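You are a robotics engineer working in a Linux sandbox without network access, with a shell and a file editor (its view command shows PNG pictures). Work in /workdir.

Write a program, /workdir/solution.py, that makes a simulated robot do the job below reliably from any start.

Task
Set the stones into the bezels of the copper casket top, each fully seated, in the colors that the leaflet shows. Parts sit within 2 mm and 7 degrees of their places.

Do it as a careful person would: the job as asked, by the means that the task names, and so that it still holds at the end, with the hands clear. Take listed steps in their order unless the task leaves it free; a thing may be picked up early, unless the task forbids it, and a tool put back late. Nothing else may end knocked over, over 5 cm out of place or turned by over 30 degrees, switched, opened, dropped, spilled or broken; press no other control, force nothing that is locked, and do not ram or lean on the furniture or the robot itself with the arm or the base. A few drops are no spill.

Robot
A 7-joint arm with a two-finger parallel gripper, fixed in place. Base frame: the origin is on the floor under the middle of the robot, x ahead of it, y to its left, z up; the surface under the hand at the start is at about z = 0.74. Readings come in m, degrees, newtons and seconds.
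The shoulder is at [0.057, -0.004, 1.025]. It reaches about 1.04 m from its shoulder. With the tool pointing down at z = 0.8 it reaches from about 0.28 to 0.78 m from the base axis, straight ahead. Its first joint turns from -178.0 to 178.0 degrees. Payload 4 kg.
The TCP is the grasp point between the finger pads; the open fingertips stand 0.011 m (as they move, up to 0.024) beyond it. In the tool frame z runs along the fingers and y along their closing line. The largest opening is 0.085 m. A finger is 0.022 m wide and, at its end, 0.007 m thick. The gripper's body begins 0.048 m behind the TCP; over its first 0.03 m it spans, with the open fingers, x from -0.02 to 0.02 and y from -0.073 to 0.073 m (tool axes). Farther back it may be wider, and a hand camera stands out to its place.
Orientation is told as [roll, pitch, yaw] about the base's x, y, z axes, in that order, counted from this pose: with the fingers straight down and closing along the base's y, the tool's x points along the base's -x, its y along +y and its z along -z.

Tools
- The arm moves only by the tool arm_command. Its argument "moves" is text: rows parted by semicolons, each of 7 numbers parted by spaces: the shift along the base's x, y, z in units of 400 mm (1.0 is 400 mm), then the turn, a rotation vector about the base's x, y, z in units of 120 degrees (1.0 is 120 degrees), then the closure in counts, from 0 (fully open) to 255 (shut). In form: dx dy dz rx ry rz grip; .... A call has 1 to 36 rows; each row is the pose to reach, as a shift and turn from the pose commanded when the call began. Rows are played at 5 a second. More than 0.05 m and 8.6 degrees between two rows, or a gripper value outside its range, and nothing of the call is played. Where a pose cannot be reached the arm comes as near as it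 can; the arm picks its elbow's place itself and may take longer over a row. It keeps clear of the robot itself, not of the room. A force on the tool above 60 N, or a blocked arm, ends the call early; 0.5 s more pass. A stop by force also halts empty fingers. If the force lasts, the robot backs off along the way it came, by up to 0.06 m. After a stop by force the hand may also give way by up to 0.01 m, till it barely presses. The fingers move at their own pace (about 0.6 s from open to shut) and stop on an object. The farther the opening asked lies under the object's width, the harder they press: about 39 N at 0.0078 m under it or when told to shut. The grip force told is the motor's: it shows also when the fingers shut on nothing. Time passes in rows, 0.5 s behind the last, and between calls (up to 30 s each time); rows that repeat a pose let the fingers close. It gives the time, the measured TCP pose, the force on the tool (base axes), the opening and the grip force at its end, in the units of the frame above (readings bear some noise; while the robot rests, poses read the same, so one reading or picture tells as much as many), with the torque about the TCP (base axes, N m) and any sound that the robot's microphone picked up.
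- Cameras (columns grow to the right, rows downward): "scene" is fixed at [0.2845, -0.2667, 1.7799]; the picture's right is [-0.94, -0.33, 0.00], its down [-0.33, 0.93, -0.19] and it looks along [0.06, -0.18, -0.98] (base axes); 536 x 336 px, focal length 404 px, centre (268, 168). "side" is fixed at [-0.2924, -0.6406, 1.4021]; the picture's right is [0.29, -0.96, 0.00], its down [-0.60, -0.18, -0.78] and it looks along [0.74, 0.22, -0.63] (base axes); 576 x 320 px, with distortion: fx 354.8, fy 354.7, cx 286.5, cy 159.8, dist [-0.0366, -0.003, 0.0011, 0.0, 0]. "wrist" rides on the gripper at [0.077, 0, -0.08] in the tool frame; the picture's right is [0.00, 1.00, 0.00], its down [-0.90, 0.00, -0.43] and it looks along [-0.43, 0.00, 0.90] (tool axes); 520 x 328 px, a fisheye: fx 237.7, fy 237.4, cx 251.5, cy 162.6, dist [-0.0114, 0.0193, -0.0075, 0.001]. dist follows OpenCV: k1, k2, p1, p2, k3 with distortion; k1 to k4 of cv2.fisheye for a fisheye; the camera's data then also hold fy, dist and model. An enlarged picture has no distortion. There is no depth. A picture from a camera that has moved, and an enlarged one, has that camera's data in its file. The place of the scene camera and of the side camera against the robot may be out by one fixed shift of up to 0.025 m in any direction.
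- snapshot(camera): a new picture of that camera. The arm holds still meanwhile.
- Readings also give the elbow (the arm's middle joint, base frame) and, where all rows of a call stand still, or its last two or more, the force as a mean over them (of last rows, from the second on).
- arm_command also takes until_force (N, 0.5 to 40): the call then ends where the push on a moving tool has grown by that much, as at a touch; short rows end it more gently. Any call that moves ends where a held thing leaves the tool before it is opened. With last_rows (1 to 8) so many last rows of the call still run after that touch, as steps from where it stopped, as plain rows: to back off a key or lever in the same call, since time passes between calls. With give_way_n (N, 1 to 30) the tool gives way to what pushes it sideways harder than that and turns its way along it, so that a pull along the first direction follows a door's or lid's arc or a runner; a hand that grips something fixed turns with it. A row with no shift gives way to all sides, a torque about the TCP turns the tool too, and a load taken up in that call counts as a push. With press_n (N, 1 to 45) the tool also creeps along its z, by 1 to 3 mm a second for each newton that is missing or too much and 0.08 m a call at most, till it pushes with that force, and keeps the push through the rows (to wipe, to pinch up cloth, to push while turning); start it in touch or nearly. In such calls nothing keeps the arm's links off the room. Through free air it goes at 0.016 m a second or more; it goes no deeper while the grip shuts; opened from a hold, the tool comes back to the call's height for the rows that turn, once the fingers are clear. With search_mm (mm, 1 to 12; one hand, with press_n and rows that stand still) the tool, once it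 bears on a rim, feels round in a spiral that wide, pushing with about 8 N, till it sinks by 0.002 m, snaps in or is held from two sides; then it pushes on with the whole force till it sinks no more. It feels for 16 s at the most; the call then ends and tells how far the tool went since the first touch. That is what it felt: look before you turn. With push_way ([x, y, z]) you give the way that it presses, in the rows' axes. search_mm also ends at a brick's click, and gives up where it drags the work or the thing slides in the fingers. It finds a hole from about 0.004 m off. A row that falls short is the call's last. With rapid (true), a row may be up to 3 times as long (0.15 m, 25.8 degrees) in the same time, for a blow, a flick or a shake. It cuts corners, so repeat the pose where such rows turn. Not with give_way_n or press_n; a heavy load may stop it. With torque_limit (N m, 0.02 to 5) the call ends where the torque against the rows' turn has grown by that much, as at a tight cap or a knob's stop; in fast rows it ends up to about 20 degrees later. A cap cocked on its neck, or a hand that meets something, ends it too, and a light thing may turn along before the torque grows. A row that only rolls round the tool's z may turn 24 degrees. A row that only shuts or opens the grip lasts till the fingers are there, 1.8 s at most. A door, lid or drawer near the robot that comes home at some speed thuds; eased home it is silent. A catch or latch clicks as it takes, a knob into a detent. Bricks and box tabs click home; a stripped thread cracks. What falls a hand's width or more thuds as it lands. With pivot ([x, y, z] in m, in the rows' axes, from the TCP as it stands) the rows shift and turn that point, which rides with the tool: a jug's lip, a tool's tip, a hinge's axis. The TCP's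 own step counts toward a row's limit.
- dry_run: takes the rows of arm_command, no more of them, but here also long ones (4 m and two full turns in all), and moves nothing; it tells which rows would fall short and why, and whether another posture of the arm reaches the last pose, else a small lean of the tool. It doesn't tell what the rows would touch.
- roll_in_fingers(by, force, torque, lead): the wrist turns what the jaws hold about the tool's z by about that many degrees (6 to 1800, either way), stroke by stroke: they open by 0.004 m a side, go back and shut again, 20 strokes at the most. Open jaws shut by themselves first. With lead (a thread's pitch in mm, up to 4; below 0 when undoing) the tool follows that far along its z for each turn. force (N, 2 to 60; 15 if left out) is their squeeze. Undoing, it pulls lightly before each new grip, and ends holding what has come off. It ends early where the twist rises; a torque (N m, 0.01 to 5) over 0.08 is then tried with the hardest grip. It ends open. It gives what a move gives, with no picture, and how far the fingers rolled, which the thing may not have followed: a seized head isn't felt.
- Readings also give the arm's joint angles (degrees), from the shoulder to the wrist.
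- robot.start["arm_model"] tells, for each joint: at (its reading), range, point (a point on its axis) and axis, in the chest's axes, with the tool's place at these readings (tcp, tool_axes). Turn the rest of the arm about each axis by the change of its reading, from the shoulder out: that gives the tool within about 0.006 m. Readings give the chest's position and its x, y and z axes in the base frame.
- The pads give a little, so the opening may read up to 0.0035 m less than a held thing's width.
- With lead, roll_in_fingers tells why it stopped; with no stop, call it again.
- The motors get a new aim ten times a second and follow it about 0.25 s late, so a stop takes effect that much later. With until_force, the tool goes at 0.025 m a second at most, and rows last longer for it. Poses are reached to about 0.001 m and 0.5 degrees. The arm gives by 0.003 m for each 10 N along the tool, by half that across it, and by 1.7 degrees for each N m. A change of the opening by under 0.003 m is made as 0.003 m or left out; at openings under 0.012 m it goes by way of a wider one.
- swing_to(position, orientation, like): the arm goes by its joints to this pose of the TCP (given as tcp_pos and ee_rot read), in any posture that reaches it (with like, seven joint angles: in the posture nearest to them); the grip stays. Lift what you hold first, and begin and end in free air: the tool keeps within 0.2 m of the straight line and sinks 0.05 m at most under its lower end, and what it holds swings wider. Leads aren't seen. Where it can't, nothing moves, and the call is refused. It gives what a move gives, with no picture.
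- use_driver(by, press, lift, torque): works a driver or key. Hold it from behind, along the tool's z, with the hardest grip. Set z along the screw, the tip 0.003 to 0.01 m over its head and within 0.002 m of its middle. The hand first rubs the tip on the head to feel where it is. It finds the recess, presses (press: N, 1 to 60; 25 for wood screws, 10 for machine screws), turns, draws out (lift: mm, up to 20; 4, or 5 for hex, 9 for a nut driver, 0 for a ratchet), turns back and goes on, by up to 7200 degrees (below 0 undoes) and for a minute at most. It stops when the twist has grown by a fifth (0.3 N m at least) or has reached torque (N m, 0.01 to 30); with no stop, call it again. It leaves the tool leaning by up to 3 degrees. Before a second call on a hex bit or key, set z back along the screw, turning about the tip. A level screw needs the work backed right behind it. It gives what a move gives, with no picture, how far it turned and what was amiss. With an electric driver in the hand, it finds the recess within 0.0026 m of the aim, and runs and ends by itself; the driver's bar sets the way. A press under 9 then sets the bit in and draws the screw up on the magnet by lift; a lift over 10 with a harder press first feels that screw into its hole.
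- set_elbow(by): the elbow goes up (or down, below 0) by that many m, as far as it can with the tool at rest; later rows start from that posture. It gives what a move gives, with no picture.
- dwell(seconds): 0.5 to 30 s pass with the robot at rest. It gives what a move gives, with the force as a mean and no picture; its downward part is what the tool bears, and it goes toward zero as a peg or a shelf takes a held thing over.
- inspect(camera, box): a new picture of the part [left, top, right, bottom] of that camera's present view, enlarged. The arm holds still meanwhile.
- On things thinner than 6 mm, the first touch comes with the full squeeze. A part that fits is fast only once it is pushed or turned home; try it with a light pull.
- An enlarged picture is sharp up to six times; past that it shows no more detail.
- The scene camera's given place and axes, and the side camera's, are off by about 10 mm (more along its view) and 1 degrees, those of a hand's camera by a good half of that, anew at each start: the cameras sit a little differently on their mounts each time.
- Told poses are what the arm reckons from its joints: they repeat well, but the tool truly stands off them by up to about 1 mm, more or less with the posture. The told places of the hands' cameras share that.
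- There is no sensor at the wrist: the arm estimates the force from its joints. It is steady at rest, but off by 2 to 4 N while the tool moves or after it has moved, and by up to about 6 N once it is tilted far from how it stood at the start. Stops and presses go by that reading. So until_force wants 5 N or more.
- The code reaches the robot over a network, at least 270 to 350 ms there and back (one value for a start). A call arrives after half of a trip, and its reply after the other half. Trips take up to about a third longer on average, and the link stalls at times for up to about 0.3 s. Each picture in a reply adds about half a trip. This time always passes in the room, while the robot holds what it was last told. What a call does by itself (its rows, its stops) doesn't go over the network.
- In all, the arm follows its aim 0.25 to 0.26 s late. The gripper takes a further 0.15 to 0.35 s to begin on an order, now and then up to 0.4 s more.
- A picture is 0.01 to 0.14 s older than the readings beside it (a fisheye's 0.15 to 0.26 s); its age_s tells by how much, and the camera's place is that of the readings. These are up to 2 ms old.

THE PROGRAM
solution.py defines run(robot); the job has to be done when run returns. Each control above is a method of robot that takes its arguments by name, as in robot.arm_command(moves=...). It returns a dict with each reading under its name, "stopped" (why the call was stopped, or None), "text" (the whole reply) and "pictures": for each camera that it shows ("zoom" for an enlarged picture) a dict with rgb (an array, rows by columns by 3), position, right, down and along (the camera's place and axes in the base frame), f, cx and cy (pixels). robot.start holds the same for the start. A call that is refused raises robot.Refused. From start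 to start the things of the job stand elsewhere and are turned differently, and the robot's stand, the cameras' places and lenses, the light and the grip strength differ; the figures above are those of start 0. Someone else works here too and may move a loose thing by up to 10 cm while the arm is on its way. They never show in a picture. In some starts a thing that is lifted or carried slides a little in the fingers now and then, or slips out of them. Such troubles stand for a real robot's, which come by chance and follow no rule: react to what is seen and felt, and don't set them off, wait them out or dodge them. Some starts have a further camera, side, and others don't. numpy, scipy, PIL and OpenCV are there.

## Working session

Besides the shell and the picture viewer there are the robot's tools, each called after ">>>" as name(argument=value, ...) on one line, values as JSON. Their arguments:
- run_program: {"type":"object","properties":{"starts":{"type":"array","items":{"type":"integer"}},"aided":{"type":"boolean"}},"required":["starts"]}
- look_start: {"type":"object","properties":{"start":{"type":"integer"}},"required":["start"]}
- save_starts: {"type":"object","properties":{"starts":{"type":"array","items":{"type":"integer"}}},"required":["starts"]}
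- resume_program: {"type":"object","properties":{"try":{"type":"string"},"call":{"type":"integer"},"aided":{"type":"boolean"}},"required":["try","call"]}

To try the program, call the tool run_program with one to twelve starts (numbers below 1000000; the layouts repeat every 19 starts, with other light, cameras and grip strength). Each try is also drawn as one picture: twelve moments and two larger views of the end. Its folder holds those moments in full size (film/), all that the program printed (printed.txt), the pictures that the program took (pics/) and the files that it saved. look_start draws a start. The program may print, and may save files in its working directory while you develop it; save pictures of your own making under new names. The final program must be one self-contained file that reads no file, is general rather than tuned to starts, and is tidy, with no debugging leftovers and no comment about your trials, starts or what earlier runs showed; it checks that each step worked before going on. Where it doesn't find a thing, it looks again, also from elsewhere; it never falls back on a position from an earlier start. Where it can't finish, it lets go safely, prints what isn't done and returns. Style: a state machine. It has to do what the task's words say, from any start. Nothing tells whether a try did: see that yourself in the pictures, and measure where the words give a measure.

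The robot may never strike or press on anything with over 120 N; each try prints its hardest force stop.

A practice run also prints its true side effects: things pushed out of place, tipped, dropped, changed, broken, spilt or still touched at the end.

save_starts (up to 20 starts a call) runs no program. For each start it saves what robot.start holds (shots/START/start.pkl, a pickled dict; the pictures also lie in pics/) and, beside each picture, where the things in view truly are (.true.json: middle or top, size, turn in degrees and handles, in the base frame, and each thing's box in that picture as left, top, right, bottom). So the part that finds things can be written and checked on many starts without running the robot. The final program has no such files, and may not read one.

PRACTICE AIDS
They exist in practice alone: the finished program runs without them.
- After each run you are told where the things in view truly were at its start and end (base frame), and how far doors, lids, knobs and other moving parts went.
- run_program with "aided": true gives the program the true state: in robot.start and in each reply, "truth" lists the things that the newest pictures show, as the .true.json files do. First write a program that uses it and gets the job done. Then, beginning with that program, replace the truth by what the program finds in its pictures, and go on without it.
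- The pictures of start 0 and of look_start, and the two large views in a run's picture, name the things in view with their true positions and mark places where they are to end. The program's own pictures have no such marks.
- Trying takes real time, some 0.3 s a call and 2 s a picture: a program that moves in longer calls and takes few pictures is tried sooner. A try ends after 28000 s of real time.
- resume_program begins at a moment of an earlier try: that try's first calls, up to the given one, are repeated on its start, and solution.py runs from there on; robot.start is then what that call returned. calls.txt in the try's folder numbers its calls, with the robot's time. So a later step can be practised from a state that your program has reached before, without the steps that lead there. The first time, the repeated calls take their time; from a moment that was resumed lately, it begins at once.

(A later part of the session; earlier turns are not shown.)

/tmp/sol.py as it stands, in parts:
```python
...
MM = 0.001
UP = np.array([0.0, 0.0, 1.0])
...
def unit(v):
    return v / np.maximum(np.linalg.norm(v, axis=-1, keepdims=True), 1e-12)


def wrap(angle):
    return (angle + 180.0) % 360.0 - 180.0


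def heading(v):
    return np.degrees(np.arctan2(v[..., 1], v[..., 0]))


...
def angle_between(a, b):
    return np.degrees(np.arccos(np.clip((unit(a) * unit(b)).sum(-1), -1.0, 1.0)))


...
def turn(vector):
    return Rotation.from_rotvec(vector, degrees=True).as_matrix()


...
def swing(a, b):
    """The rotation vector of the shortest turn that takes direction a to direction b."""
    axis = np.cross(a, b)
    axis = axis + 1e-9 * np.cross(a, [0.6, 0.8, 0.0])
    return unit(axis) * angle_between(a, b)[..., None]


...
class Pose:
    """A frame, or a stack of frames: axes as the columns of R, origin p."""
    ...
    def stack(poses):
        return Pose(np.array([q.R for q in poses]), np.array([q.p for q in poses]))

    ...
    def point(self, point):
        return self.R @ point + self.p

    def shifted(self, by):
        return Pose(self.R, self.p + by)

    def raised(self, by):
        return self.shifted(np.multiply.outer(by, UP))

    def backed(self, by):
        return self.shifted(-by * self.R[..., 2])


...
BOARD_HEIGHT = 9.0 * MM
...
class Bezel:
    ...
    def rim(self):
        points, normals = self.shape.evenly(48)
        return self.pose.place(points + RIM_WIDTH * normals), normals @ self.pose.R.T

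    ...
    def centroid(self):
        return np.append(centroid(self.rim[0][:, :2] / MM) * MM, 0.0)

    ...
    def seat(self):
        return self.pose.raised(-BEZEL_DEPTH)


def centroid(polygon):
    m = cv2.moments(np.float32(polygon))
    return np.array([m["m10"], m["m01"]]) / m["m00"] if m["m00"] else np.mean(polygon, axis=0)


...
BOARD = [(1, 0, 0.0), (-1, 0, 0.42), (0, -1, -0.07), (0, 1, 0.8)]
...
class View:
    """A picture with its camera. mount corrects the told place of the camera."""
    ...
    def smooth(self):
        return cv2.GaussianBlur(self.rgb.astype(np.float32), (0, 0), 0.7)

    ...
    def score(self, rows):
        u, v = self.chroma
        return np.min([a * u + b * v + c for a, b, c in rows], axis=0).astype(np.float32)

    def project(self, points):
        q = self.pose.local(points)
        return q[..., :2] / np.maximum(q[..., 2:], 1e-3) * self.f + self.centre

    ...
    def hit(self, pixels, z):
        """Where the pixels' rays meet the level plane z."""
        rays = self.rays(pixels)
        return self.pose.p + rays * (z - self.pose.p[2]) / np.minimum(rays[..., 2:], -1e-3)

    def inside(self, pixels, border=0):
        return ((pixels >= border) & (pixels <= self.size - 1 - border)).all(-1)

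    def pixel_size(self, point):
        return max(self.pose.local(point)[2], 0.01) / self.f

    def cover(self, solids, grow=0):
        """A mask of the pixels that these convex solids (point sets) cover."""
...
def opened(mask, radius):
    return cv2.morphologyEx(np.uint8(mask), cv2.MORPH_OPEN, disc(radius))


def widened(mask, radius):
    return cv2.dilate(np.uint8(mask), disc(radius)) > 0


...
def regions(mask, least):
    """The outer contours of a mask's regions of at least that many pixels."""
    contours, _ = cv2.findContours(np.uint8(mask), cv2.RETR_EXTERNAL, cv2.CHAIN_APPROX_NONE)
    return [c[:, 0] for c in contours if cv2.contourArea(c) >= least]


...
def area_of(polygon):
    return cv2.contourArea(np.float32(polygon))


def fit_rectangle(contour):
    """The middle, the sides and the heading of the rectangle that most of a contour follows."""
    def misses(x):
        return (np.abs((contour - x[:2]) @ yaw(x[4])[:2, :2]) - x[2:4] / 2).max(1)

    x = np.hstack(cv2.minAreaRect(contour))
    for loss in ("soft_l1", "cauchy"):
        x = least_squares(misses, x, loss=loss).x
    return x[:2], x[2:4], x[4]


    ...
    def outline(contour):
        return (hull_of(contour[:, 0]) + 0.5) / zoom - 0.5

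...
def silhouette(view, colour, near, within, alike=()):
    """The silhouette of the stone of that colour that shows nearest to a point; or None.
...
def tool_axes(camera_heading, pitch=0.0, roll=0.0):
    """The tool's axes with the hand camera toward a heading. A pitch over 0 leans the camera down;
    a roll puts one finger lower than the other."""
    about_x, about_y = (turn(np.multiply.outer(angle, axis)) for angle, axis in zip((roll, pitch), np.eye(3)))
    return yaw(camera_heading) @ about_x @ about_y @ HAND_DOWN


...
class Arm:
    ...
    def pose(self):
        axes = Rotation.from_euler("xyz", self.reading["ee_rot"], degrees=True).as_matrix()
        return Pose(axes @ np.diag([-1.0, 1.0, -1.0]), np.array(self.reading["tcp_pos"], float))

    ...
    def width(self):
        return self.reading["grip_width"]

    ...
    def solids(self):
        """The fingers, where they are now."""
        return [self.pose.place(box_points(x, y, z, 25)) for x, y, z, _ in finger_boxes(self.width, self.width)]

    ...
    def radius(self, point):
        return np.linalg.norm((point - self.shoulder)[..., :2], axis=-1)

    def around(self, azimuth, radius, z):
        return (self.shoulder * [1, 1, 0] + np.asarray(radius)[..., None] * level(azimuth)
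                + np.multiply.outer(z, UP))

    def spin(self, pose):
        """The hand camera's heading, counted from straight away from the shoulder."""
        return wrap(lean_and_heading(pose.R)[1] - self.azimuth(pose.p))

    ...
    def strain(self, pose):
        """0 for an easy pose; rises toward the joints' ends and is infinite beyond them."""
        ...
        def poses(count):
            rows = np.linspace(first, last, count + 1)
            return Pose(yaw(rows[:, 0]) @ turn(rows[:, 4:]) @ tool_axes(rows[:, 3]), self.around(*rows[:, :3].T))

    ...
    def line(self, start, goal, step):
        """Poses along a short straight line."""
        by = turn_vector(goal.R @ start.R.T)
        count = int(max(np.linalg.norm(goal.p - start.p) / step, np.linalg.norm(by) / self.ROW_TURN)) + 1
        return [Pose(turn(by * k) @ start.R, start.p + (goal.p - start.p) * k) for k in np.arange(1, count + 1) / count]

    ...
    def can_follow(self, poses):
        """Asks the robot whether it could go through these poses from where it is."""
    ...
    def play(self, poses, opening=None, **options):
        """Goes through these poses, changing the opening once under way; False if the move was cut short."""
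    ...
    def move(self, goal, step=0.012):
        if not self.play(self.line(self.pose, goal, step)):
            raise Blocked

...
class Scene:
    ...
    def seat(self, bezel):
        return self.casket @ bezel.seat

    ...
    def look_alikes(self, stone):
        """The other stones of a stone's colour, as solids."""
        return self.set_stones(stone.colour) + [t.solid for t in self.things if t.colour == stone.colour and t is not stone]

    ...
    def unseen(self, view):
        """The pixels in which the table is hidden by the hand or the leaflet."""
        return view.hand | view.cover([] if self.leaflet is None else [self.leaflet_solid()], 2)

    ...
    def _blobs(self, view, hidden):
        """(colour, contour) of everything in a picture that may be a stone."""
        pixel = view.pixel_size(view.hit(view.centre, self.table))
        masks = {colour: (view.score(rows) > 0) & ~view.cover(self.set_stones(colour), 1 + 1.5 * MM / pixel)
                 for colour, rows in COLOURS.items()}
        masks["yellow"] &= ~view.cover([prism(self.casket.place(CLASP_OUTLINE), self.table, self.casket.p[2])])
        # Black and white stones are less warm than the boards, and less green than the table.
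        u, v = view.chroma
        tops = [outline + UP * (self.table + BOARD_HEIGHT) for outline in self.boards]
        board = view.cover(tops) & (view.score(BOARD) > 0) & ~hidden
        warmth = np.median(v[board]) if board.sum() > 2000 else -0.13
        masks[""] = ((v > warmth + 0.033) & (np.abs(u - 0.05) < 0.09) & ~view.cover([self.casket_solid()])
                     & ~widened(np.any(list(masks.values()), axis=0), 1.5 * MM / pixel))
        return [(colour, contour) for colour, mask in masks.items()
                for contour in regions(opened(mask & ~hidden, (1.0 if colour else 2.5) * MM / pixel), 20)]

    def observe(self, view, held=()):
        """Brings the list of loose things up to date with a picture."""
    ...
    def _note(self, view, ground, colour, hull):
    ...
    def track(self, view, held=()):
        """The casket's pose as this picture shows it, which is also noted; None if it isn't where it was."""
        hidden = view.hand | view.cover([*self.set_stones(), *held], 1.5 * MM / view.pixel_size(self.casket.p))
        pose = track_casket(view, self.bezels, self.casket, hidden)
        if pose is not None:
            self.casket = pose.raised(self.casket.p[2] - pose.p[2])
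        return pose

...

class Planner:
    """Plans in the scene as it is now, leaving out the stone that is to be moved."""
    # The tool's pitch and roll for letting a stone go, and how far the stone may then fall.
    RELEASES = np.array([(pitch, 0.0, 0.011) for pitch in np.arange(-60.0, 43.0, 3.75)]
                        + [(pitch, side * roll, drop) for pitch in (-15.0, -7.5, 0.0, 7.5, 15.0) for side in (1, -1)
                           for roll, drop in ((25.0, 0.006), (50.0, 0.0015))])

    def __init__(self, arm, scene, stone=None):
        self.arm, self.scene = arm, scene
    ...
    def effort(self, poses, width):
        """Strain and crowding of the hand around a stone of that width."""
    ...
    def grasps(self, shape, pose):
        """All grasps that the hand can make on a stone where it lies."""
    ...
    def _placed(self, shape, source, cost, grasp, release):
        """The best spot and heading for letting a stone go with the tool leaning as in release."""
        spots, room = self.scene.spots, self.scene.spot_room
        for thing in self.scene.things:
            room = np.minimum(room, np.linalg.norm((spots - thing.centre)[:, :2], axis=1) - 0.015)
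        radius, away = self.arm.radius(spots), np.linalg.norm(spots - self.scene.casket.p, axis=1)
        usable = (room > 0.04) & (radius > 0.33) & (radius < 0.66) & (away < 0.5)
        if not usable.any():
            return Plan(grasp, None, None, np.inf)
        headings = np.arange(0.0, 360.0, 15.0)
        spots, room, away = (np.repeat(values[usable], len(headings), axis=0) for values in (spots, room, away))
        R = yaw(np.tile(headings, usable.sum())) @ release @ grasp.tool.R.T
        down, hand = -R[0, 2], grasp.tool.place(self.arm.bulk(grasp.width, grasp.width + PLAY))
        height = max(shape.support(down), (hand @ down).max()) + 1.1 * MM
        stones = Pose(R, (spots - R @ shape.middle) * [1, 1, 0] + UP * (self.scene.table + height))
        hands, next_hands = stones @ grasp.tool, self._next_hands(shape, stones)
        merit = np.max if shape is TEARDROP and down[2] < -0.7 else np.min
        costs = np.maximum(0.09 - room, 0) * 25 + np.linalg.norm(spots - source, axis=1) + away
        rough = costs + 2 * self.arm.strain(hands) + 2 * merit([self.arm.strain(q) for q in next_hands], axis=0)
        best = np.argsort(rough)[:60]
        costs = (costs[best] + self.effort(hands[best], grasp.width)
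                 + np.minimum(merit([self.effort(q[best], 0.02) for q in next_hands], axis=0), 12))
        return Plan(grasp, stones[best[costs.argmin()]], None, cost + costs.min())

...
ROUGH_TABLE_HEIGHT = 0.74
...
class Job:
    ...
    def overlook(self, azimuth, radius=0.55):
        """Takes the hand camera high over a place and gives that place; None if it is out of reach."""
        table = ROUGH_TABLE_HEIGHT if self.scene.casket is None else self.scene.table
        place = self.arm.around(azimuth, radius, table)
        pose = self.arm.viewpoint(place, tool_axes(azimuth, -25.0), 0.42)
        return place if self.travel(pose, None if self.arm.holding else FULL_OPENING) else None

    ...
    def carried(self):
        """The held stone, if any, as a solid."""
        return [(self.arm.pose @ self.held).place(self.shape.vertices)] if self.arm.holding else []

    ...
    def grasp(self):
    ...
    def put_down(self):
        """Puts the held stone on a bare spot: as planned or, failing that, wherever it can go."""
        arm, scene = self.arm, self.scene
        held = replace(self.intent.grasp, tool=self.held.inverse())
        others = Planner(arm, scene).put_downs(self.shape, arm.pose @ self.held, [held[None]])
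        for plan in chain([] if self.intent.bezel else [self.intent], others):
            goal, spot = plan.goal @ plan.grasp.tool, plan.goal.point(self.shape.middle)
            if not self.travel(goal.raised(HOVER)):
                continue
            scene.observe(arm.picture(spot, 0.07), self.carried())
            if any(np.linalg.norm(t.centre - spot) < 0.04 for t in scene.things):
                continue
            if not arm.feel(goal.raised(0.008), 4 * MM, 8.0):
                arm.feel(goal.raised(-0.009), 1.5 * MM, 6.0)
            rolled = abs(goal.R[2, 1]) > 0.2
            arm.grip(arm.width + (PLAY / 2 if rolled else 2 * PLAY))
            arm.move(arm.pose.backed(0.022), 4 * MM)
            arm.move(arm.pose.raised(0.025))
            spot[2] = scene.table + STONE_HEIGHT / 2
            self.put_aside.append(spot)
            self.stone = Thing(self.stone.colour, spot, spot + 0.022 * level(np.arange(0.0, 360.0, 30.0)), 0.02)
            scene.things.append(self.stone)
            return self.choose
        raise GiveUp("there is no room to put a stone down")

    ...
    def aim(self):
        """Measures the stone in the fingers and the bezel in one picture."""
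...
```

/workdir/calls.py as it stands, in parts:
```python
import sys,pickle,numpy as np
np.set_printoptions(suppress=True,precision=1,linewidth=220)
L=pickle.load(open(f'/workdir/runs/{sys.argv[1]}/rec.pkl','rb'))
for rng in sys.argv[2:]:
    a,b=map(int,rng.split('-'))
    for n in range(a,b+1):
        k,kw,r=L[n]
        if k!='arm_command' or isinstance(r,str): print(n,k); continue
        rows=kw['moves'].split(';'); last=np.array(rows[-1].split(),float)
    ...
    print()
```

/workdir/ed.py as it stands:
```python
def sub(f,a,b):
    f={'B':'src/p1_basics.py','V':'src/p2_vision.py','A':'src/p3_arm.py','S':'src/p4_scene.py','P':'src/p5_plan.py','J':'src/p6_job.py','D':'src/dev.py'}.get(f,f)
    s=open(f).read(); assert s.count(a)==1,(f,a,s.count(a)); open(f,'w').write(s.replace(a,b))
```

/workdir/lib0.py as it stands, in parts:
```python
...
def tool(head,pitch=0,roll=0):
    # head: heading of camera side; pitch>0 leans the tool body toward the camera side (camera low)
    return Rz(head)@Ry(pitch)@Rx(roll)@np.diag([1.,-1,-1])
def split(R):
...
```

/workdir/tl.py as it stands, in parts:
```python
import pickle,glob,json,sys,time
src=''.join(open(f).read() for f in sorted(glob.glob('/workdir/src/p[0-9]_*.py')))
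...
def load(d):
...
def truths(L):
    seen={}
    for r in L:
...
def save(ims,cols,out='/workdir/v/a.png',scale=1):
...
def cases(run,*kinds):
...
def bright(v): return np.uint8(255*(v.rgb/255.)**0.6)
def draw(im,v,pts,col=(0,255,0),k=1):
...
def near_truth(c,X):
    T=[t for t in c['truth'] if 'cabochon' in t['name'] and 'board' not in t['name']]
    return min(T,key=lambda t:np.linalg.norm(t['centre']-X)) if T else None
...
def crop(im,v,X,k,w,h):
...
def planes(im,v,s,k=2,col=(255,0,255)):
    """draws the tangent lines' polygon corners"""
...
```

```bash
cd /workdir && python3 - <<'E'
from ed import sub
sub('P','''    contacts = [shape.skin[reach > reach.max() - 0.2 * MM], shape.skin[reach < reach.min() + 0.2 * MM]]
    if upended:
        crown = max(contacts, key=lambda c: c[0, 2])
        contacts = [crown, crown * [1, 1, 0]]
    elif not firm:
        # Taken askew, a stone turns about its middle until it lies flat against the pads.
        contacts = [(shape.middle + axis * (end - axis @ shape.middle))[None] for end in (reach.max(), reach.min())]
    middle = np.mean([c.mean(0) for c in contacts], axis=0)
''','''    # Taken askew, a stone turns about its middle until the pads hold it by its wall, or by base and crown.
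    ways = np.vstack([shape.holds, -shape.holds, UP, -UP])
    final = axis if firm else ways[(ways @ axis).argmax()]
    skew = angle_between(final, axis)
    contacts = [(patch - shape.middle) @ turn(swing(final, axis)).T + shape.middle for patch in shape.patches(final)]
    middle = np.mean([c.mean(0) for c in contacts], axis=0)
    middle += axis * ((reach.max() + reach.min()) / 2 - axis @ middle)
''')
sub('P','''    hold = np.min([np.clip(margin / (2.5 * MM), 0, 1).mean(1) for margin in margins], axis=0)
    lean, askew = angle_between(z, down), abs(axis @ down)
    # Between its ends a stone is held only just; near that line it jumps out of the fingers.
    jumpy = not firm and shape.half[0] > shape.half[1] + MM and abs(axis[0]) > 0.8
    risk = 2.5 if lengthwise else 0.0 if firm else 1.5 + max(width - 2 * shape.half[1], 0) / 0.006
    cost = (2 * (1 - hold) + lean / 90 + risk + np.abs(shift) / 0.02 + 6 * np.maximum(x @ down - 0.45, 0) + 3 * askew)
''','''    hold = np.min([np.clip(margin / ((2.5 + skew / 10) * MM), 0, 1).mean(1) for margin in margins], axis=0)
    lean, askew = angle_between(z, down), abs(axis @ down)
    # Between its ends a stone is held only just; near that line it jumps out of the fingers.
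    risk = 2.5 if lengthwise else 0.0 if firm else 2.0 + skew / 15
    cost = 3 * (1 - hold) + lean / 90 + risk + np.abs(shift) / 0.02 + 6 * np.maximum(x @ down - 0.45, 0) + 3 * askew
''')
sub('P',"& (askew < 0.62) & (not jumpy)]","& (askew < 0.62) & (skew < 50)]")
sub('B','''    @cached_property
    def _support_table''','''    def patches(self, axis):
        """The two patches of the skin that pads touch as they close along an axis."""
        reach = self.skin @ axis
        patches = [self.skin[reach > reach.max() - 0.2 * MM], self.skin[reach < reach.min() + 0.2 * MM]]
        crown = max(patches, key=lambda patch: patch[0, 2])
        return [crown, crown * [1, 1, 0]] if abs(axis[2]) > 0.99 else patches

    @cached_property
    def _support_table''')
# exact tracking of the commanded pose
sub('A','''    def _rows(self, poses, openings):
        """Rows count from the commanded pose. Unless the arm presses, the measured one is the better guide."""
        pressing = np.linalg.norm(self.commanded.p - self.pose.p) > 2.5 * MM
        here, turned, rows = self.commanded if pressing else self.pose, np.zeros(3), []
''','''    @property
    def _base(self):
        """Rows count from the commanded pose. Unless the arm presses, the measured one is the better guide."""
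        return self.commanded if np.linalg.norm(self.commanded.p - self.pose.p) > 1.8 * MM else self.pose

    def _rows(self, poses, openings):
        here, turned, rows = self._base, np.zeros(3), []
''')
sub('A','''        self.reading = self.robot.arm_command(moves=self._rows(poses, openings), **options)
        far_off = np.linalg.norm(poses[-1].p - self.pose.p) > 0.012
        self.commanded = self.pose if self.reading["stopped"] or far_off else poses[-1]
''','''        aim = Pose(poses[-1].R @ self._base.R.T @ self.commanded.R, poses[-1].p - self._base.p + self.commanded.p)
        self.reading = self.robot.arm_command(moves=self._rows(poses, openings), **options)
        astray = np.linalg.norm(aim.p - self.pose.p) > (0.012 if "until_force" in options else 2.5 * MM)
        self.commanded = self.pose if self.reading["stopped"] or astray else aim
''')
sub('A','''        """Whether the elbow has wandered far to one side."""
        return abs(self.reading["joint angles"][2]) > 60

    def straighten(self):
        """Swings the arm into its plain posture, elbow up. The hand must be high over the table."""
        plain = [float(self.azimuth(self.pose.p)), 15.0, 0.0, 95.0, 0.0, 45.0, float(self.spin(self.pose))]
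        try:
            self.reading = self.robot.swing_to(
                position=list(self.reading["tcp_pos"]), orientation=list(self.reading["ee_rot"]), like=plain)
''','''        """Whether the elbow has wandered far to one side, or the wrist has turned over."""
        joints = self.reading["joint angles"]
        return abs(joints[2]) > 60 or abs(joints[4]) > 100

    def swing_plainly(self, goal):
        """Swings to a pose in the plain posture, elbow up. The hand must be high over the table."""
        plain = [float(self.azimuth(goal.p)), 15.0, 0.0, 95.0, 0.0, 45.0, float(self.spin(goal))]
        angles = Rotation.from_matrix(goal.R @ TOOL_AT_ZERO).as_euler("xyz", degrees=True)
        try:
            self.reading = self.robot.swing_to(position=goal.p.tolist(), orientation=angles.tolist(), like=plain)
''')
sub('A',"return Pose(axes @ np.diag([-1.0, 1.0, -1.0]),","return Pose(axes @ TOOL_AT_ZERO,")
sub('A',"HAND_DOWN = np.diag([1.0, -1.0, -1.0])\n","HAND_DOWN = np.diag([1.0, -1.0, -1.0])\nTOOL_AT_ZERO = np.diag([-1.0, 1.0, -1.0])    # the tool's axes at zero roll, pitch and yaw\n")
sub('J','''        """Brings a wandering elbow back, high over the table."""
        if self.arm.crooked and self.overlook(self.arm.azimuth(self.arm.pose.p), 0.5) is not None:
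            self.arm.straighten()
''','''        """Takes the hand up and in, away from everything, and there brings the arm into its plain posture."""
        arm, azimuth = self.arm, self.arm.azimuth(self.arm.pose.p)
        lifted, high = arm.pose.raised(0.05), Pose(arm.pose.R, arm.around(azimuth, 0.5, self.table + 0.32))
        arm.play(arm.line(arm.pose, lifted, 0.02) + arm.line(lifted, high, 0.035))
        if arm.pose.p[2] > self.table + 0.2:
            arm.swing_plainly(Pose(tool_axes(azimuth, -25.0), high.p))
''')
sub('J','''        arm = self.arm
        if self.scene.casket is None:
            poses''','''        arm = self.arm
        if arm.crooked and not arm.holding:
            self.straighten()
        if self.scene.casket is None:
            poses''')
sub('J',"        if poses is None or (arm.strain(Pose.stack(poses)).max() > 0.1 and not arm.can_follow(poses)):","        if poses is None or ((arm.crooked or arm.strain(Pose.stack(poses)).max() > 0.1) and not arm.can_follow(poses)):")
sub('J','''        self.straighten()
        view = View(self.arm.robot''','''        view = View(self.arm.robot''')
sub('J','''        self.straighten()
        if self.doubted''','''        if self.doubted''')
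sub('J','''        table = ROUGH_TABLE_HEIGHT if self.scene.casket is None else self.scene.table
        place = self.arm.around(azimuth, radius, table)
''','''        place = self.arm.around(azimuth, radius, self.table)
''')
sub('J','''    # --- helpers

''','''    # --- helpers

    @property
    def table(self):
        return ROUGH_TABLE_HEIGHT if self.scene.casket is None else self.scene.table

''')
sub('D',"_note(Arm, 'straighten',","_note(Arm, 'swing_plainly',")
E
cat > t11.py <<'E'
exec(open('tl.py').read())
run=sys.argv[1]; want=list(map(int,sys.argv[2:]))
for c,j,v in cases(run,'approach'):
    if not any(0<=c['n']-w<=3 for w in want): continue
    a,sc,sh,P=j.arm,j.scene,j.shape,j.stone_pose; pl=Planner(a,sc,j.stone); G=pl.grasps(sh,P)
    print(c['n'],'r%.2f'%a.radius(P.p),'yaw rel %.0f'%wrap(heading(P.R[:,0])-a.azimuth(P.p)),'near',sorted(round(np.linalg.norm(o.centre-j.stone.centre)*1000) for o in sc.things)[1:4])
    for g in G:
        b=g[g.cost.argmin()]; Q=P@b.tool; print('  axis',g.tool.R[0,:,1].round(2),'w%.0f'%(g.width[0]*1000),g.firm[0],len(g.cost),g.cost.min().round(1),'pitch %.0f strain %.2f'%(np.degrees(np.arctan2(-Q.R[2,0],-Q.R[2,2])),a.strain(Q)))
    if '-v' in os.environ.get('O',''): save([bright(v)],1)
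E
sed -i 's/^import pickle,glob,json,sys,time/import pickle,glob,json,sys,time,os/' tl.py; python3 t11.py 015_start31 69 121 156 180
```

```text
71 r0.81 yaw rel -64 near [64, 92, 104]
  axis [1. 0. 0.] w34 True 53 4.2 pitch -30 strain 0.00
  axis [ 0.71 -0.71 -0.  ] w28 False 36 7.4 pitch -30 strain 0.00
  axis [ 0.5  -0.87 -0.  ] w24 False 50 6.2 pitch -30 strain 0.00
  axis [ 0.26 -0.97 -0.  ] w21 False 36 5.2 pitch -45 strain 0.00
123 r0.70 yaw rel -19 near [21, 94, 120]
  axis [1. 0. 0.] w34 True 24 5.3 pitch 0 strain 0.44
  axis [ 0.71 -0.71  0.  ] w28 False 74 7.3 pitch -8 strain 0.00
  axis [ 0.5  -0.87  0.  ] w24 False 18 6.6 pitch -7 strain 0.00
  axis [ 0.26 -0.97  0.  ] w21 False 3 8.8 pitch -0 strain 0.67
159 r0.82 yaw rel -74 near [84, 106, 133]
  axis [1. 0. 0.] w34 True 30 4.2 pitch -30 strain 0.00
  axis [ 0.71 -0.71 -0.  ] w28 False 32 7.4 pitch -30 strain 0.01
  axis [ 0.5  -0.87 -0.  ] w24 False 38 6.5 pitch -37 strain 0.12
  axis [ 0.26 -0.97 -0.  ] w21 False 4 7.1 pitch -53 strain 0.71
182 r0.82 yaw rel -45 near [88, 110, 137]
  axis [-0. -1. -0.] w20 True 51 2.0 pitch -45 strain 0.00
  axis [1. 0. 0.] w34 True 36 4.4 pitch -45 strain 0.00
  axis [ 0.71 -0.71 -0.  ] w28 False 23 7.4 pitch -30 strain 0.00
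  axis [ 0.5  -0.87 -0.  ] w24 False 31 6.2 pitch -30 strain 0.00
  axis [ 0.26 -0.97 -0.  ] w21 False 36 5.0 pitch -37 strain 0.00
```

```bash
cd /workdir && cat > t12.py <<'E'
exec(open('tl.py').read())
# first appearance of false things
ims=[]
for run in sys.argv[1:]:
    L=load(run); T=[t for t in truths(L) if 'cabochon' in t['name'] and 'board' not in t['name']]; C=list(cases(run)); known=[]
    for i,(c,j,v) in enumerate(C):
        for t in j.scene.things:
            d=min(np.linalg.norm((x['centre']-t.centre)[:2]) for x in T if (t.colour in x['name'] if t.colour else x['name'][:5] in('black','white')))
            if d>0.012 and not any(np.linalg.norm(k-t.centre)<0.01 for k in known):
                known.append(t.centre); print(run,c['n'],c['kind'],repr(t.colour),(t.centre*1000).round(),'area %.0f doubt %.1f d %.0f'%(area_of(t.outline[:,:2]*1000),t.doubt*1000,d*1000))
                cand=[w for _,_,w in C[max(0,i-6):i] if w.inside(w.project(t.centre),3)]
                if not cand: continue
                w=min(cand,key=lambda w:abs(6*MM*np.tan(np.radians(angle_between(w.pose.p-t.centre,UP)))+1.5*w.pixel_size(t.centre)-t.doubt))
                k=max(1,int(round(w.pixel_size(t.centre)/0.0003))); im=cv2.resize(bright(w),None,fx=k,fy=k); draw(im,w,t.outline,k=k); ims.append(crop(im,w,t.centre,k,240,240))
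save(ims,5)
E
python3 t12.py 015_start13 015_start31 015_start35 015_start37
```

```text
015_start13 90 look '' [ 268. -718.  758.] area 429 doubt 3.7 d 125
015_start13 140 look '' [ 731. -251.  758.] area 355 doubt 0.8 d 533
015_start13 229 approach '' [ 721. -260.  758.] area 601 doubt 7.6 d 519
015_start31 123 approach '' [ 643. -365.  758.] area 294 doubt 5.0 d 491
015_start31 177 look '' [ 171. -225.  749.] area 243 doubt 6.5 d 406
015_start31 177 look '' [ 225. -158.  749.] area 662 doubt 6.8 d 471
015_start37 31 look '' [678. 549. 749.] area 389 doubt 6.3 d 843
015_start37 226 look '' [233. 128. 749.] area 401 doubt 7.0 d 525
```

View /workdir/v/a.png

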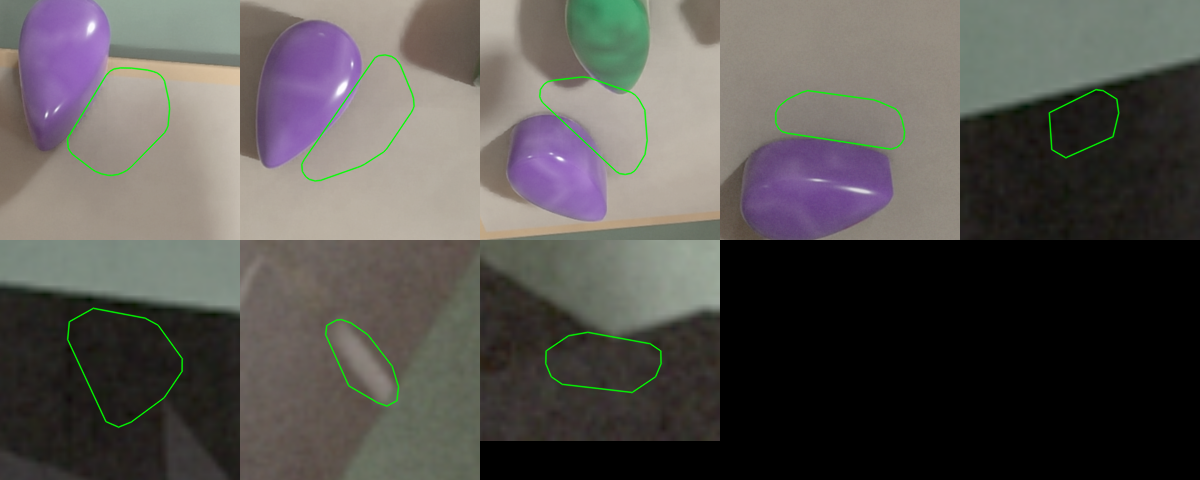

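```bash
cd /workdir && cat > t13.py <<'E'
exec(open('tl.py').read())
for run in sys.argv[1:]:
    L=load(run); T=[t for t in truths(L) if t['name'][:5] in('black','white')]; F={'bla':[],'whi':[],'false':[]}
    for c,j,v in cases(run,'survey','look','approach'):
        sc=j.scene
        if not sc.boards: continue
        hidden=sc.unseen(v); u,w=v.chroma; light=np.log(v.smooth.mean(2)+8)
        tops=[o+UP*(sc.table+BOARD_HEIGHT) for o in sc.boards]; board=v.cover(tops)&(v.score(BOARD)>0)&~hidden
        warmth=np.median(w[board]) if board.sum()>2000 else -0.13
        edge=widened(hidden|~np.pad(np.ones(v.size[::-1]-2,bool),1),2)
        for col,ct in sc._blobs(v,hidden):
            if col or edge[ct[:,1],ct[:,0]].any(): continue
            X=v.hit(centroid(ct),0.757)
            if not v.cover(tops)[ct[0,1],ct[0,0]] or area_of(v.hit(ct,0.757)[:,:2]*1000)<90: continue
            t=min(T,key=lambda t:np.linalg.norm(t['centre']-X)); k=t['name'][:3] if np.linalg.norm(t['centre']-X)<0.015 else 'false'
            m=cv2.fillPoly(np.zeros(u.shape,np.uint8),[ct],1)>0; px=v.pixel_size(X); ring=widened(m,4*MM/px)&~widened(m,1.5*MM/px)
            F[k].append([np.median(w[m])-warmth,np.median(u[m]),np.median(light[m])-np.median(light[ring]),np.percentile(light[m],75)-np.percentile(light[ring],75),np.median(u[m])-np.median(u[board]) if board.any() else 0])
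    for k,f in F.items():
        if f: f=np.array(f); print(run,k,len(f),'min',f.min(0).round(2),'max',f.max(0).round(2))
E
python3 t13.py 015_start13 015_start31 009_start7 009_start10 > /tmp/o1 & python3 t13.py 015_start35 015_start37 009_start5 > /tmp/o2; wait; cat /tmp/o1 /tmp/o2
```

```text
015_start13 bla 4 min [ 0.1   0.04 -1.31 -1.05 -0.03] max [ 0.11  0.08 -0.83 -0.52  0.01]
015_start13 whi 3 min [ 0.08  0.03  0.2   0.27 -0.03] max [ 0.08  0.03  0.32  0.33 -0.03]
015_start13 false 10 min [ 0.04  0.08 -0.04 -0.05 -0.01] max [ 0.05  0.11  0.15 -0.    0.03]
015_start31 bla 3 min [ 0.1   0.05 -1.11 -0.9  -0.02] max [ 0.12  0.06 -0.78 -0.44 -0.01]
015_start31 whi 2 min [ 0.09  0.04  0.19  0.27 -0.03] max [ 0.09  0.05  0.29  0.32 -0.03]
015_start31 false 1 min [ 0.06  0.09 -0.05 -0.06  0.  ] max [ 0.06  0.09 -0.05 -0.06  0.  ]
009_start7 bla 3 min [ 0.1   0.09 -0.95 -0.91 -0.01] max [ 0.11  0.11 -0.67 -0.36  0.  ]
009_start7 whi 2 min [ 0.09  0.04  0.18  0.23 -0.07] max [ 0.1   0.06  0.27  0.24 -0.05]
009_start7 false 1 min [ 0.04  0.11  0.03  0.01 -0.05] max [ 0.04  0.11  0.03  0.01 -0.05]
009_start10 bla 9 min [ 0.09  0.01 -1.08 -0.98 -0.04] max [ 0.12  0.04 -0.75 -0.41 -0.01]
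009_start10 whi 6 min [ 0.09  0.01  0.2   0.26 -0.03] max [ 0.09  0.02  0.33  0.34 -0.03]
015_start35 bla 4 min [ 0.1   0.06 -0.87 -0.81 -0.02] max [ 0.12  0.08 -0.03 -0.32  0.  ]
015_start35 whi 3 min [ 0.08  0.05  0.22  0.27 -0.03] max [ 0.09  0.05  0.36  0.35 -0.03]
015_start37 bla 7 min [ 0.08  0.07 -1.02 -1.02 -0.03] max [ 0.14  0.09 -0.35 -0.31 -0.01]
015_start37 whi 7 min [ 0.08  0.06  0.2   0.25 -0.03] max [ 0.09  0.07  0.3   0.33 -0.03]
009_start5 bla 20 min [ 0.09  0.06 -1.1  -1.05 -0.02] max [ 0.12  0.09 -0.44 -0.57 -0.  ]
009_start5 whi 20 min [ 0.08  0.03  0.21  0.24 -0.06] max [ 0.09  0.06  0.42  0.34 -0.03]
009_start5 false 2 min [ 0.06  0.12 -0.   -0.03  0.03] max [ 0.06  0.12  0.02 -0.    0.03]
```

```bash
cd /workdir && grep -h "ROLL" runs/01[0-4]*/log.txt | cut -c1-200; grep -h "^TRIALS" runs/01[0-4]*/solution.py; python3 calls.py 015_start37 126-137 144-156 | cut -c1-170 | grep -v "inspect\|dry"
```

```text
ROLL from 87 (0, 3, 45, 5, 1) w 16.8 lack -5.0 tilt 45 hang 2.5 touch 0 dz -2.1 open:  tilt 51] end:  d[8.9 0.1 0.8] yaw 97 tilt 0]
ROLL from 90 (0, 3, 45, 5, 0) w 16.4 lack -5.3 tilt 45 hang 1.9 touch 0 dz -1.9 open:  tilt 46] end:  d[6.9 0.1 0.8] yaw 94 tilt 0]
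ROLL from 91 (0, 5, 48, 5, 1) w 16.8 lack -2.9 tilt 42 hang 4.6 touch 0 dz -2.7 open:  tilt 90] end:  d[-8.1  3.1 -0.2] yaw 89 tilt 90]
ROLL from 90 (-25, 3, 45, 5, 1) w 16.4 lack -0.8 tilt 45 hang -0.8 touch 1 dz -0.1 open:  tilt 90] end:  d[-8.1 -5.9 -0.2] yaw 119 tilt 90]
ROLL from 89 (-25, 3, 45, 5, 0) w 16.4 lack -1.0 tilt 45 hang -0.5 touch 1 dz 0.3 open: tilt 134] end:  d[-12.1 -10.9  -0.2] yaw 113 tilt 134]
ROLL from 89 (0, 2, 0, 48, 4, 1, 0) w 16.4 lack -5.8 tilt 42 down@109 hang 0.8 touch 1 dz -1.4 open: tilt 45] end: d[-9.7  0.1  0.5] yaw 73 tilt 0]
ROLL from 89 (0, 1, 0, 50, 4, 1, 0) w 16.4 lack -7.1 tilt 40 down@110 hang -0.3 touch 1 dz -1.0 open: tilt 43] end: d[-7.7 -1.9  0.5] yaw 88 tilt 0]
ROLL from 89 (0, 2, 0, 48, 4, 0, 0) w 16.8 lack -6.1 tilt 42 down@109 hang 1.2 touch 1 dz -1.0 open: tilt 43] end: d[-7.7  0.1  0.5] yaw 76 tilt 0]
ROLL from 89 (0, 0, 0, 52, 4, 1, 0) w 16.4 lack -8.2 tilt 38 down@110 hang 0.3 touch 1 dz -0.6 open: tilt 38] end: d[-7.7  0.1  0.5] yaw 74 tilt 0]
    if s: _say('ROLL from %.0f'%tilt,todo.pop(0),s,put(j,pitch2,roll*np.sign(j.held.R[1,2])*-1,opening*MM,spot,away,back*MM,1))
TRIALS=[(0,3,45,5,1),(0,3,45,5,0),(0,5,48,5,1),(-25,3,45,5,1),(-25,3,45,5,0),(-45,3,40,8,1)]
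TRIALS=[(0,2,0,48,4,1,0),(-50,3,28,35,12,1,1),(0,2,0,48,4,0,0),(-50,3,28,35,12,0,1),(0,1,0,52,4,1,0),(-50,3,28,42,10,1,1),(0,0,0,50,4,1,0),(-50,3,28,42,10,0,1)]
TRIALS=[(0,1,0,50,4,1,0),(0,2,0,48,4,0,0),(0,0,0,52,4,1,0),(0,3,0,48,4,1,0),(0,-1,0,52,4,1,0),(0,1,0,45,4,1,0),(-15,1,0,50,4,1,0),(-35,1,-35,50,4,1,0)]
TRIALS=[(0,2,0,48,4,0,0),(0,0,0,52,4,1,0),(0,3,0,48,4,1,0),(0,-1,0,52,4,1,0),(0,1,0,45,4,1,0),(-15,1,0,50,4,1,0),(-35,1,-35,50,4,1,0)]
126 t220 10 rows d [ 12.1  30.  -10.3] g 180 {} -> [ 402.2 -502.3  806.2] F [0.6, -1.5, 1.1] w24.8 
128 t221 1 rows d [ -1.1   1.2 -10.5] g 180 {} -> [ 401.1 -501.2  795.7] F [-0.6, -1.0, 0.1] w24.8 
129 t223 5 rows d [ -2.1   2.6 -24.7] g 180 {'until_force': 7.0} -> [ 399.2 -497.7  770.3] F [-1.0, -2.6, 1.6] w24.8 
130 t225 2 rows d [0. 0. 0.] g 255 {} -> [ 399.2 -497.8  770.8] F [-0.9, -2.5, 2.2] w16.8 
131 t230 21 rows d [-29.3 309.8  27.4] g 255 {} -> [ 369.1 -188.1  797.2] F [-0.5, -0.2, 0.3] w16.8  J [-27.0, 63.3, 19.6, 73.3, -18.0, 96.9, -83.8]
133 t232 5 rows d [  0.8   0.1 -16. ] g 255 {'until_force': 8.0} -> [ 370.3 -188.6  782.6] F [0.0, -0.1, -1.8] w16.8 
134 t236 13 rows d [ -0.4   0.6 -18.4] g 255 {'until_force': 6.0} -> [ 369.7 -188.7  766.6] F [1.7, -1.0, -0.6] w16.8 stopped in row 13: the force on the tool changed by 
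135 t238 2 rows d [0. 0. 0.] g 193 {} -> [ 369.7 -188.5  767.2] F [0.0, -0.7, 2.0] w20.9 
136 t240 6 rows d [ 11.8 -12.   14.1] g 193 {} -> [ 381.6 -200.2  780.5] F [2.2, -1.5, 0.2] w20.9 
137 t241 3 rows d [ 0.  0. 25.] g 193 {} -> [ 382.2 -199.9  805.9] F [0.2, 0.6, 0.1] w20.9 

144 t255 28 rows d [ 15.1  42.  -10.2] g 180 {} -> [ 352.3 -167.9  806.1] F [-0.4, -1.7, 1.4] w24.8  J [-36.5, 29.5, -17.3, 125.7, 32.3, 30.1, 47.9]
146 t256 1 rows d [ -2.   -2.  -10.1] g 180 {} -> [ 350.2 -169.6  796.2] F [0.1, -2.1, 1.7] w24.8 
147 t258 6 rows d [ -1.1  -3.3 -25. ] g 180 {'until_force': 7.0} -> [ 348.6 -173.9  771. ] F [1.4, -2.7, 0.9] w24.8 
148 t260 2 rows d [0. 0. 0.] g 255 {} -> [ 349.8 -173.6  771.6] F [0.9, -2.7, 1.4] w16.8 
149 t264 17 rows d [ 59.6 246.6  26.6] g 255 {} -> [408.5  73.1 797.5] F [-0.1, -2.0, 0.9] w16.8  J [-2.6, 67.7, -32.7, 72.0, 21.6, 98.8, 71.5]
151 t267 5 rows d [  0.9  -0.1 -16.3] g 255 {'until_force': 8.0} -> [409.6  73.  781.7] F [0.2, -1.6, -0.2] w16.8 
152 t271 12 rows d [ -0.2   0.  -17.5] g 255 {'until_force': 6.0} -> [409.4  73.1 766.5] F [-0.4, -1.0, 0.6] w16.8 stopped in row 12: the force on the tool changed by as 
153 t272 2 rows d [0. 0. 0.] g 193 {} -> [409.1  72.8 767.1] F [-0.8, -2.3, 2.6] w20.9 
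154 t274 6 rows d [16.2  4.5 14.2] g 193 {} -> [425.2  77.5 780.2] F [1.1, -0.7, 1.0] w20.9 
155 t276 3 rows d [ 0.  0. 25.] g 193 {} -> [425.2  77.9 806.1] F [-0.6, -1.7, 0.6] w20.9 
```

```bash
cd /workdir && python3 - <<'E'
from ed import sub
sub('S','''        return [(colour, contour) for colour, mask in masks.items()
                for contour in regions(opened(mask & ~hidden, (1.0 if colour else 2.5) * MM / pixel), 20)]
''','''        return [(colour, contour) for colour, mask in masks.items()
                for contour in regions(opened(mask & ~hidden, (1.0 if colour else 2.5) * MM / pixel), 20)
                if colour or abs(contrast(view, contour, MM / pixel)) > 0.14]
''')
sub('V','''def fit_rectangle(contour):''','''def contrast(view, contour, margin):
    """The log of how much brighter a region is than a ring some margins (pixels) around it."""
    region = cv2.fillPoly(np.zeros(view.rgb.shape[:2], np.uint8), [contour], 1) > 0
    ring = widened(region, 4 * margin) & ~widened(region, 1.5 * margin)
    inner, outer = (np.percentile(view.smooth[part].mean(1), 75) + 8 for part in (region, ring if ring.any() else region))
    return np.log(inner / outer)


def fit_rectangle(contour):''')
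sub('P','''class Planner:''','''def retreat(hand):
    """Where the hand draws back to once it has let go. A rolled one slides out from under the stone."""
    back, rolled = -hand.R[..., 2], np.abs(hand.R[..., 2, 1:2]) > 0.2
    return hand.shifted(0.022 * np.where(rolled, unit(back * [1, 1, 0.25]), back))


class Planner:''')
sub('P',"        costs = (costs[best] + self.effort(hands[best], grasp.width)\n","        costs = (costs[best] + np.maximum(*(self.effort(q[best], grasp.width) for q in (hands, retreat(hands))))\n")
sub('J',"            arm.move(arm.pose.backed(0.022), 4 * MM)\n","            arm.move(retreat(arm.pose), 4 * MM)\n")
E
cat > t14.py <<'E'
exec(open('tl.py').read())
ims=[]
for spec in sys.argv[1:]:
    run,ns=spec.split(':'); ns=list(map(int,ns.split(',')))
    for c,j,v in cases(run,'aim'):
        if c['n'] not in ns: continue
        a,sc,sh=j.arm,j.scene,j.shape; ex=a.pose@j.held; s=silhouette(v,j.stone.colour,ex.point(sh.middle),0.015,sc.look_alikes(j.stone))
        k=2; im=cv2.resize(bright(v),None,fx=k,fy=k); draw(im,v,ex.place(sh.vertices),(0,255,255),k); planes(im,v,s,k,(255,0,0))
        for q in a.solids()[::3]: draw(im,v,q,(255,255,0),k)
        sc.track(v,j.carried()); b=sc.bezels[c['bezel']]; draw(im,v,sc.casket.place(b.rim[0]),(255,0,255),k)
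        T=near_truth(c,ex.p); print(run,c['n'],'expected-truth in tool',(a.pose.R.T@(ex.point(sh.middle)-T['centre'])*1000).round(1),'yaw %.1f'%heading(ex.R[:,0]),T['yaw'],T['tilt'])
        ims.append(crop(im,v,ex.p*0.8+0.2*sc.seat(b).p+UP*0.006,k,440,560))
save(ims,4)
E
grep -n "aim>" runs/015_start31/log.txt | cut -c1-130 | tail -12; python3 - <<'E'
import pickle
for r in ('015_start31','015_start37','015_start13'):
    print([c['n'] for c in pickle.load(open(f'/workdir/cases/{r}.pkl','rb'))[1] if c['kind']=='aim'])
E
```

```text
41:110 184 aim>insert dheld [ 0.4  0.1 -0.1] [-0.  -0.2  0.5] casket [ 355.  -494.3] -130.7 out0.35 adj0.81
55:145 248 aim>insert dheld [-0.2  0.  -0. ] [ 0.  -0.  -0.7] casket [ 354.9 -494.6] -130.7 out0.36 adj0.31
78:204 350 aim>insert dheld [-0.3  0.1 -1.6] [ 0.   0.9 -0.7] casket [ 354.5 -494.5] -130.7 out1.30 adj0.66 adj0.45
86:221 377 aim>insert dheld [0.6 0.1 1.9] [ 0.  -2.4 -1.4] casket [ 355.8 -494.5] -130.8 out1.83 adj0.84 adj0.61
88:226 385 aim>insert dheld [0.8 0.2 0. ] [ 0.  -0.   0.1] casket [ 355.7 -494.5] -130.8 out1.10 adj3.21
96:245 416 aim>insert dheld [ 0.7 -0.2  0. ] [-0.  -0.  -0.2] casket [ 355.3 -494.7] -130.5 out0.97 adj3.28
104:262 444 aim>insert dheld [-0.3  0.2  0.1] [-0.   0.3  0.9] casket [ 354.7 -494.3] -130.6 out0.03 adj0.82
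112:282 482 aim>insert dheld [-1.   0.1  0. ] [-0.   0.2  0.7] casket [ 355.4 -494.9] -130.8 out0.62 adj1.20
121:309 531 aim>insert dheld [ 0.1  0.3 -0. ] [ 0.   0.  -0.4] casket [ 355.4 -494.7] -130.7 out0.38 adj0.20
129:326 558 aim>insert dheld [-0.2  0.5 -0. ] [ 0.  -0.  -0.1] casket [ 354.9 -494. ] -130.5 out0.34 adj0.60
143:368 634 aim>insert dheld [-0.5  0.7 -1.7] [ 0.  -0.   0.6] casket [ 354.1 -494.3] -130.3 out1.48 adj1.42 adj1.14
169:448 773 aim>insert dheld [-0.4  0.6  0. ] [ 0.   0.  -0.2] casket [ 355.9 -495.1] -129.6 out0.31 adj0.59
[42, 59, 93, 110, 145, 204, 221, 226, 245, 262, 282, 309, 326, 368, 448]
[41, 79, 96, 168, 185, 255, 272, 290, 307, 324, 341, 358, 359, 364, 365, 382, 401, 402, 407, 408]
[45, 62, 79, 270, 308, 344, 361, 380, 397, 414, 487, 504, 565, 582, 583]
```

```bash
cd /workdir && python3 t14.py 015_start31:204,221,245,368 015_start37:272,358,401 015_start13:397
```

```text
015_start31 204 expected-truth in tool [ 0.8 -0.8 -0.5] yaw 31.3 32.0 0
015_start31 221 expected-truth in tool [-1.1  0.3 -1.4] yaw -106.0 -104.0 1
015_start31 245 expected-truth in tool [-1.2  0.3 -0.3] yaw 73.9 74.0 1
015_start31 368 expected-truth in tool [ 1.5 -1.  -0.9] yaw 139.5 -130.0 1
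015_start37 272 expected-truth in tool [-0.7  0.2 -0.4] yaw -67.6 -67.0 0
015_start37 358 expected-truth in tool [-0.8 -0.8  0.5] yaw -2.6 -92.0 0
015_start37 401 expected-truth in tool [-1.1  0.4  0.9] yaw -2.3 88.0 1
015_start13 397 expected-truth in tool [ 1.2  0.2 -1. ] yaw 67.5 68.0 1
```

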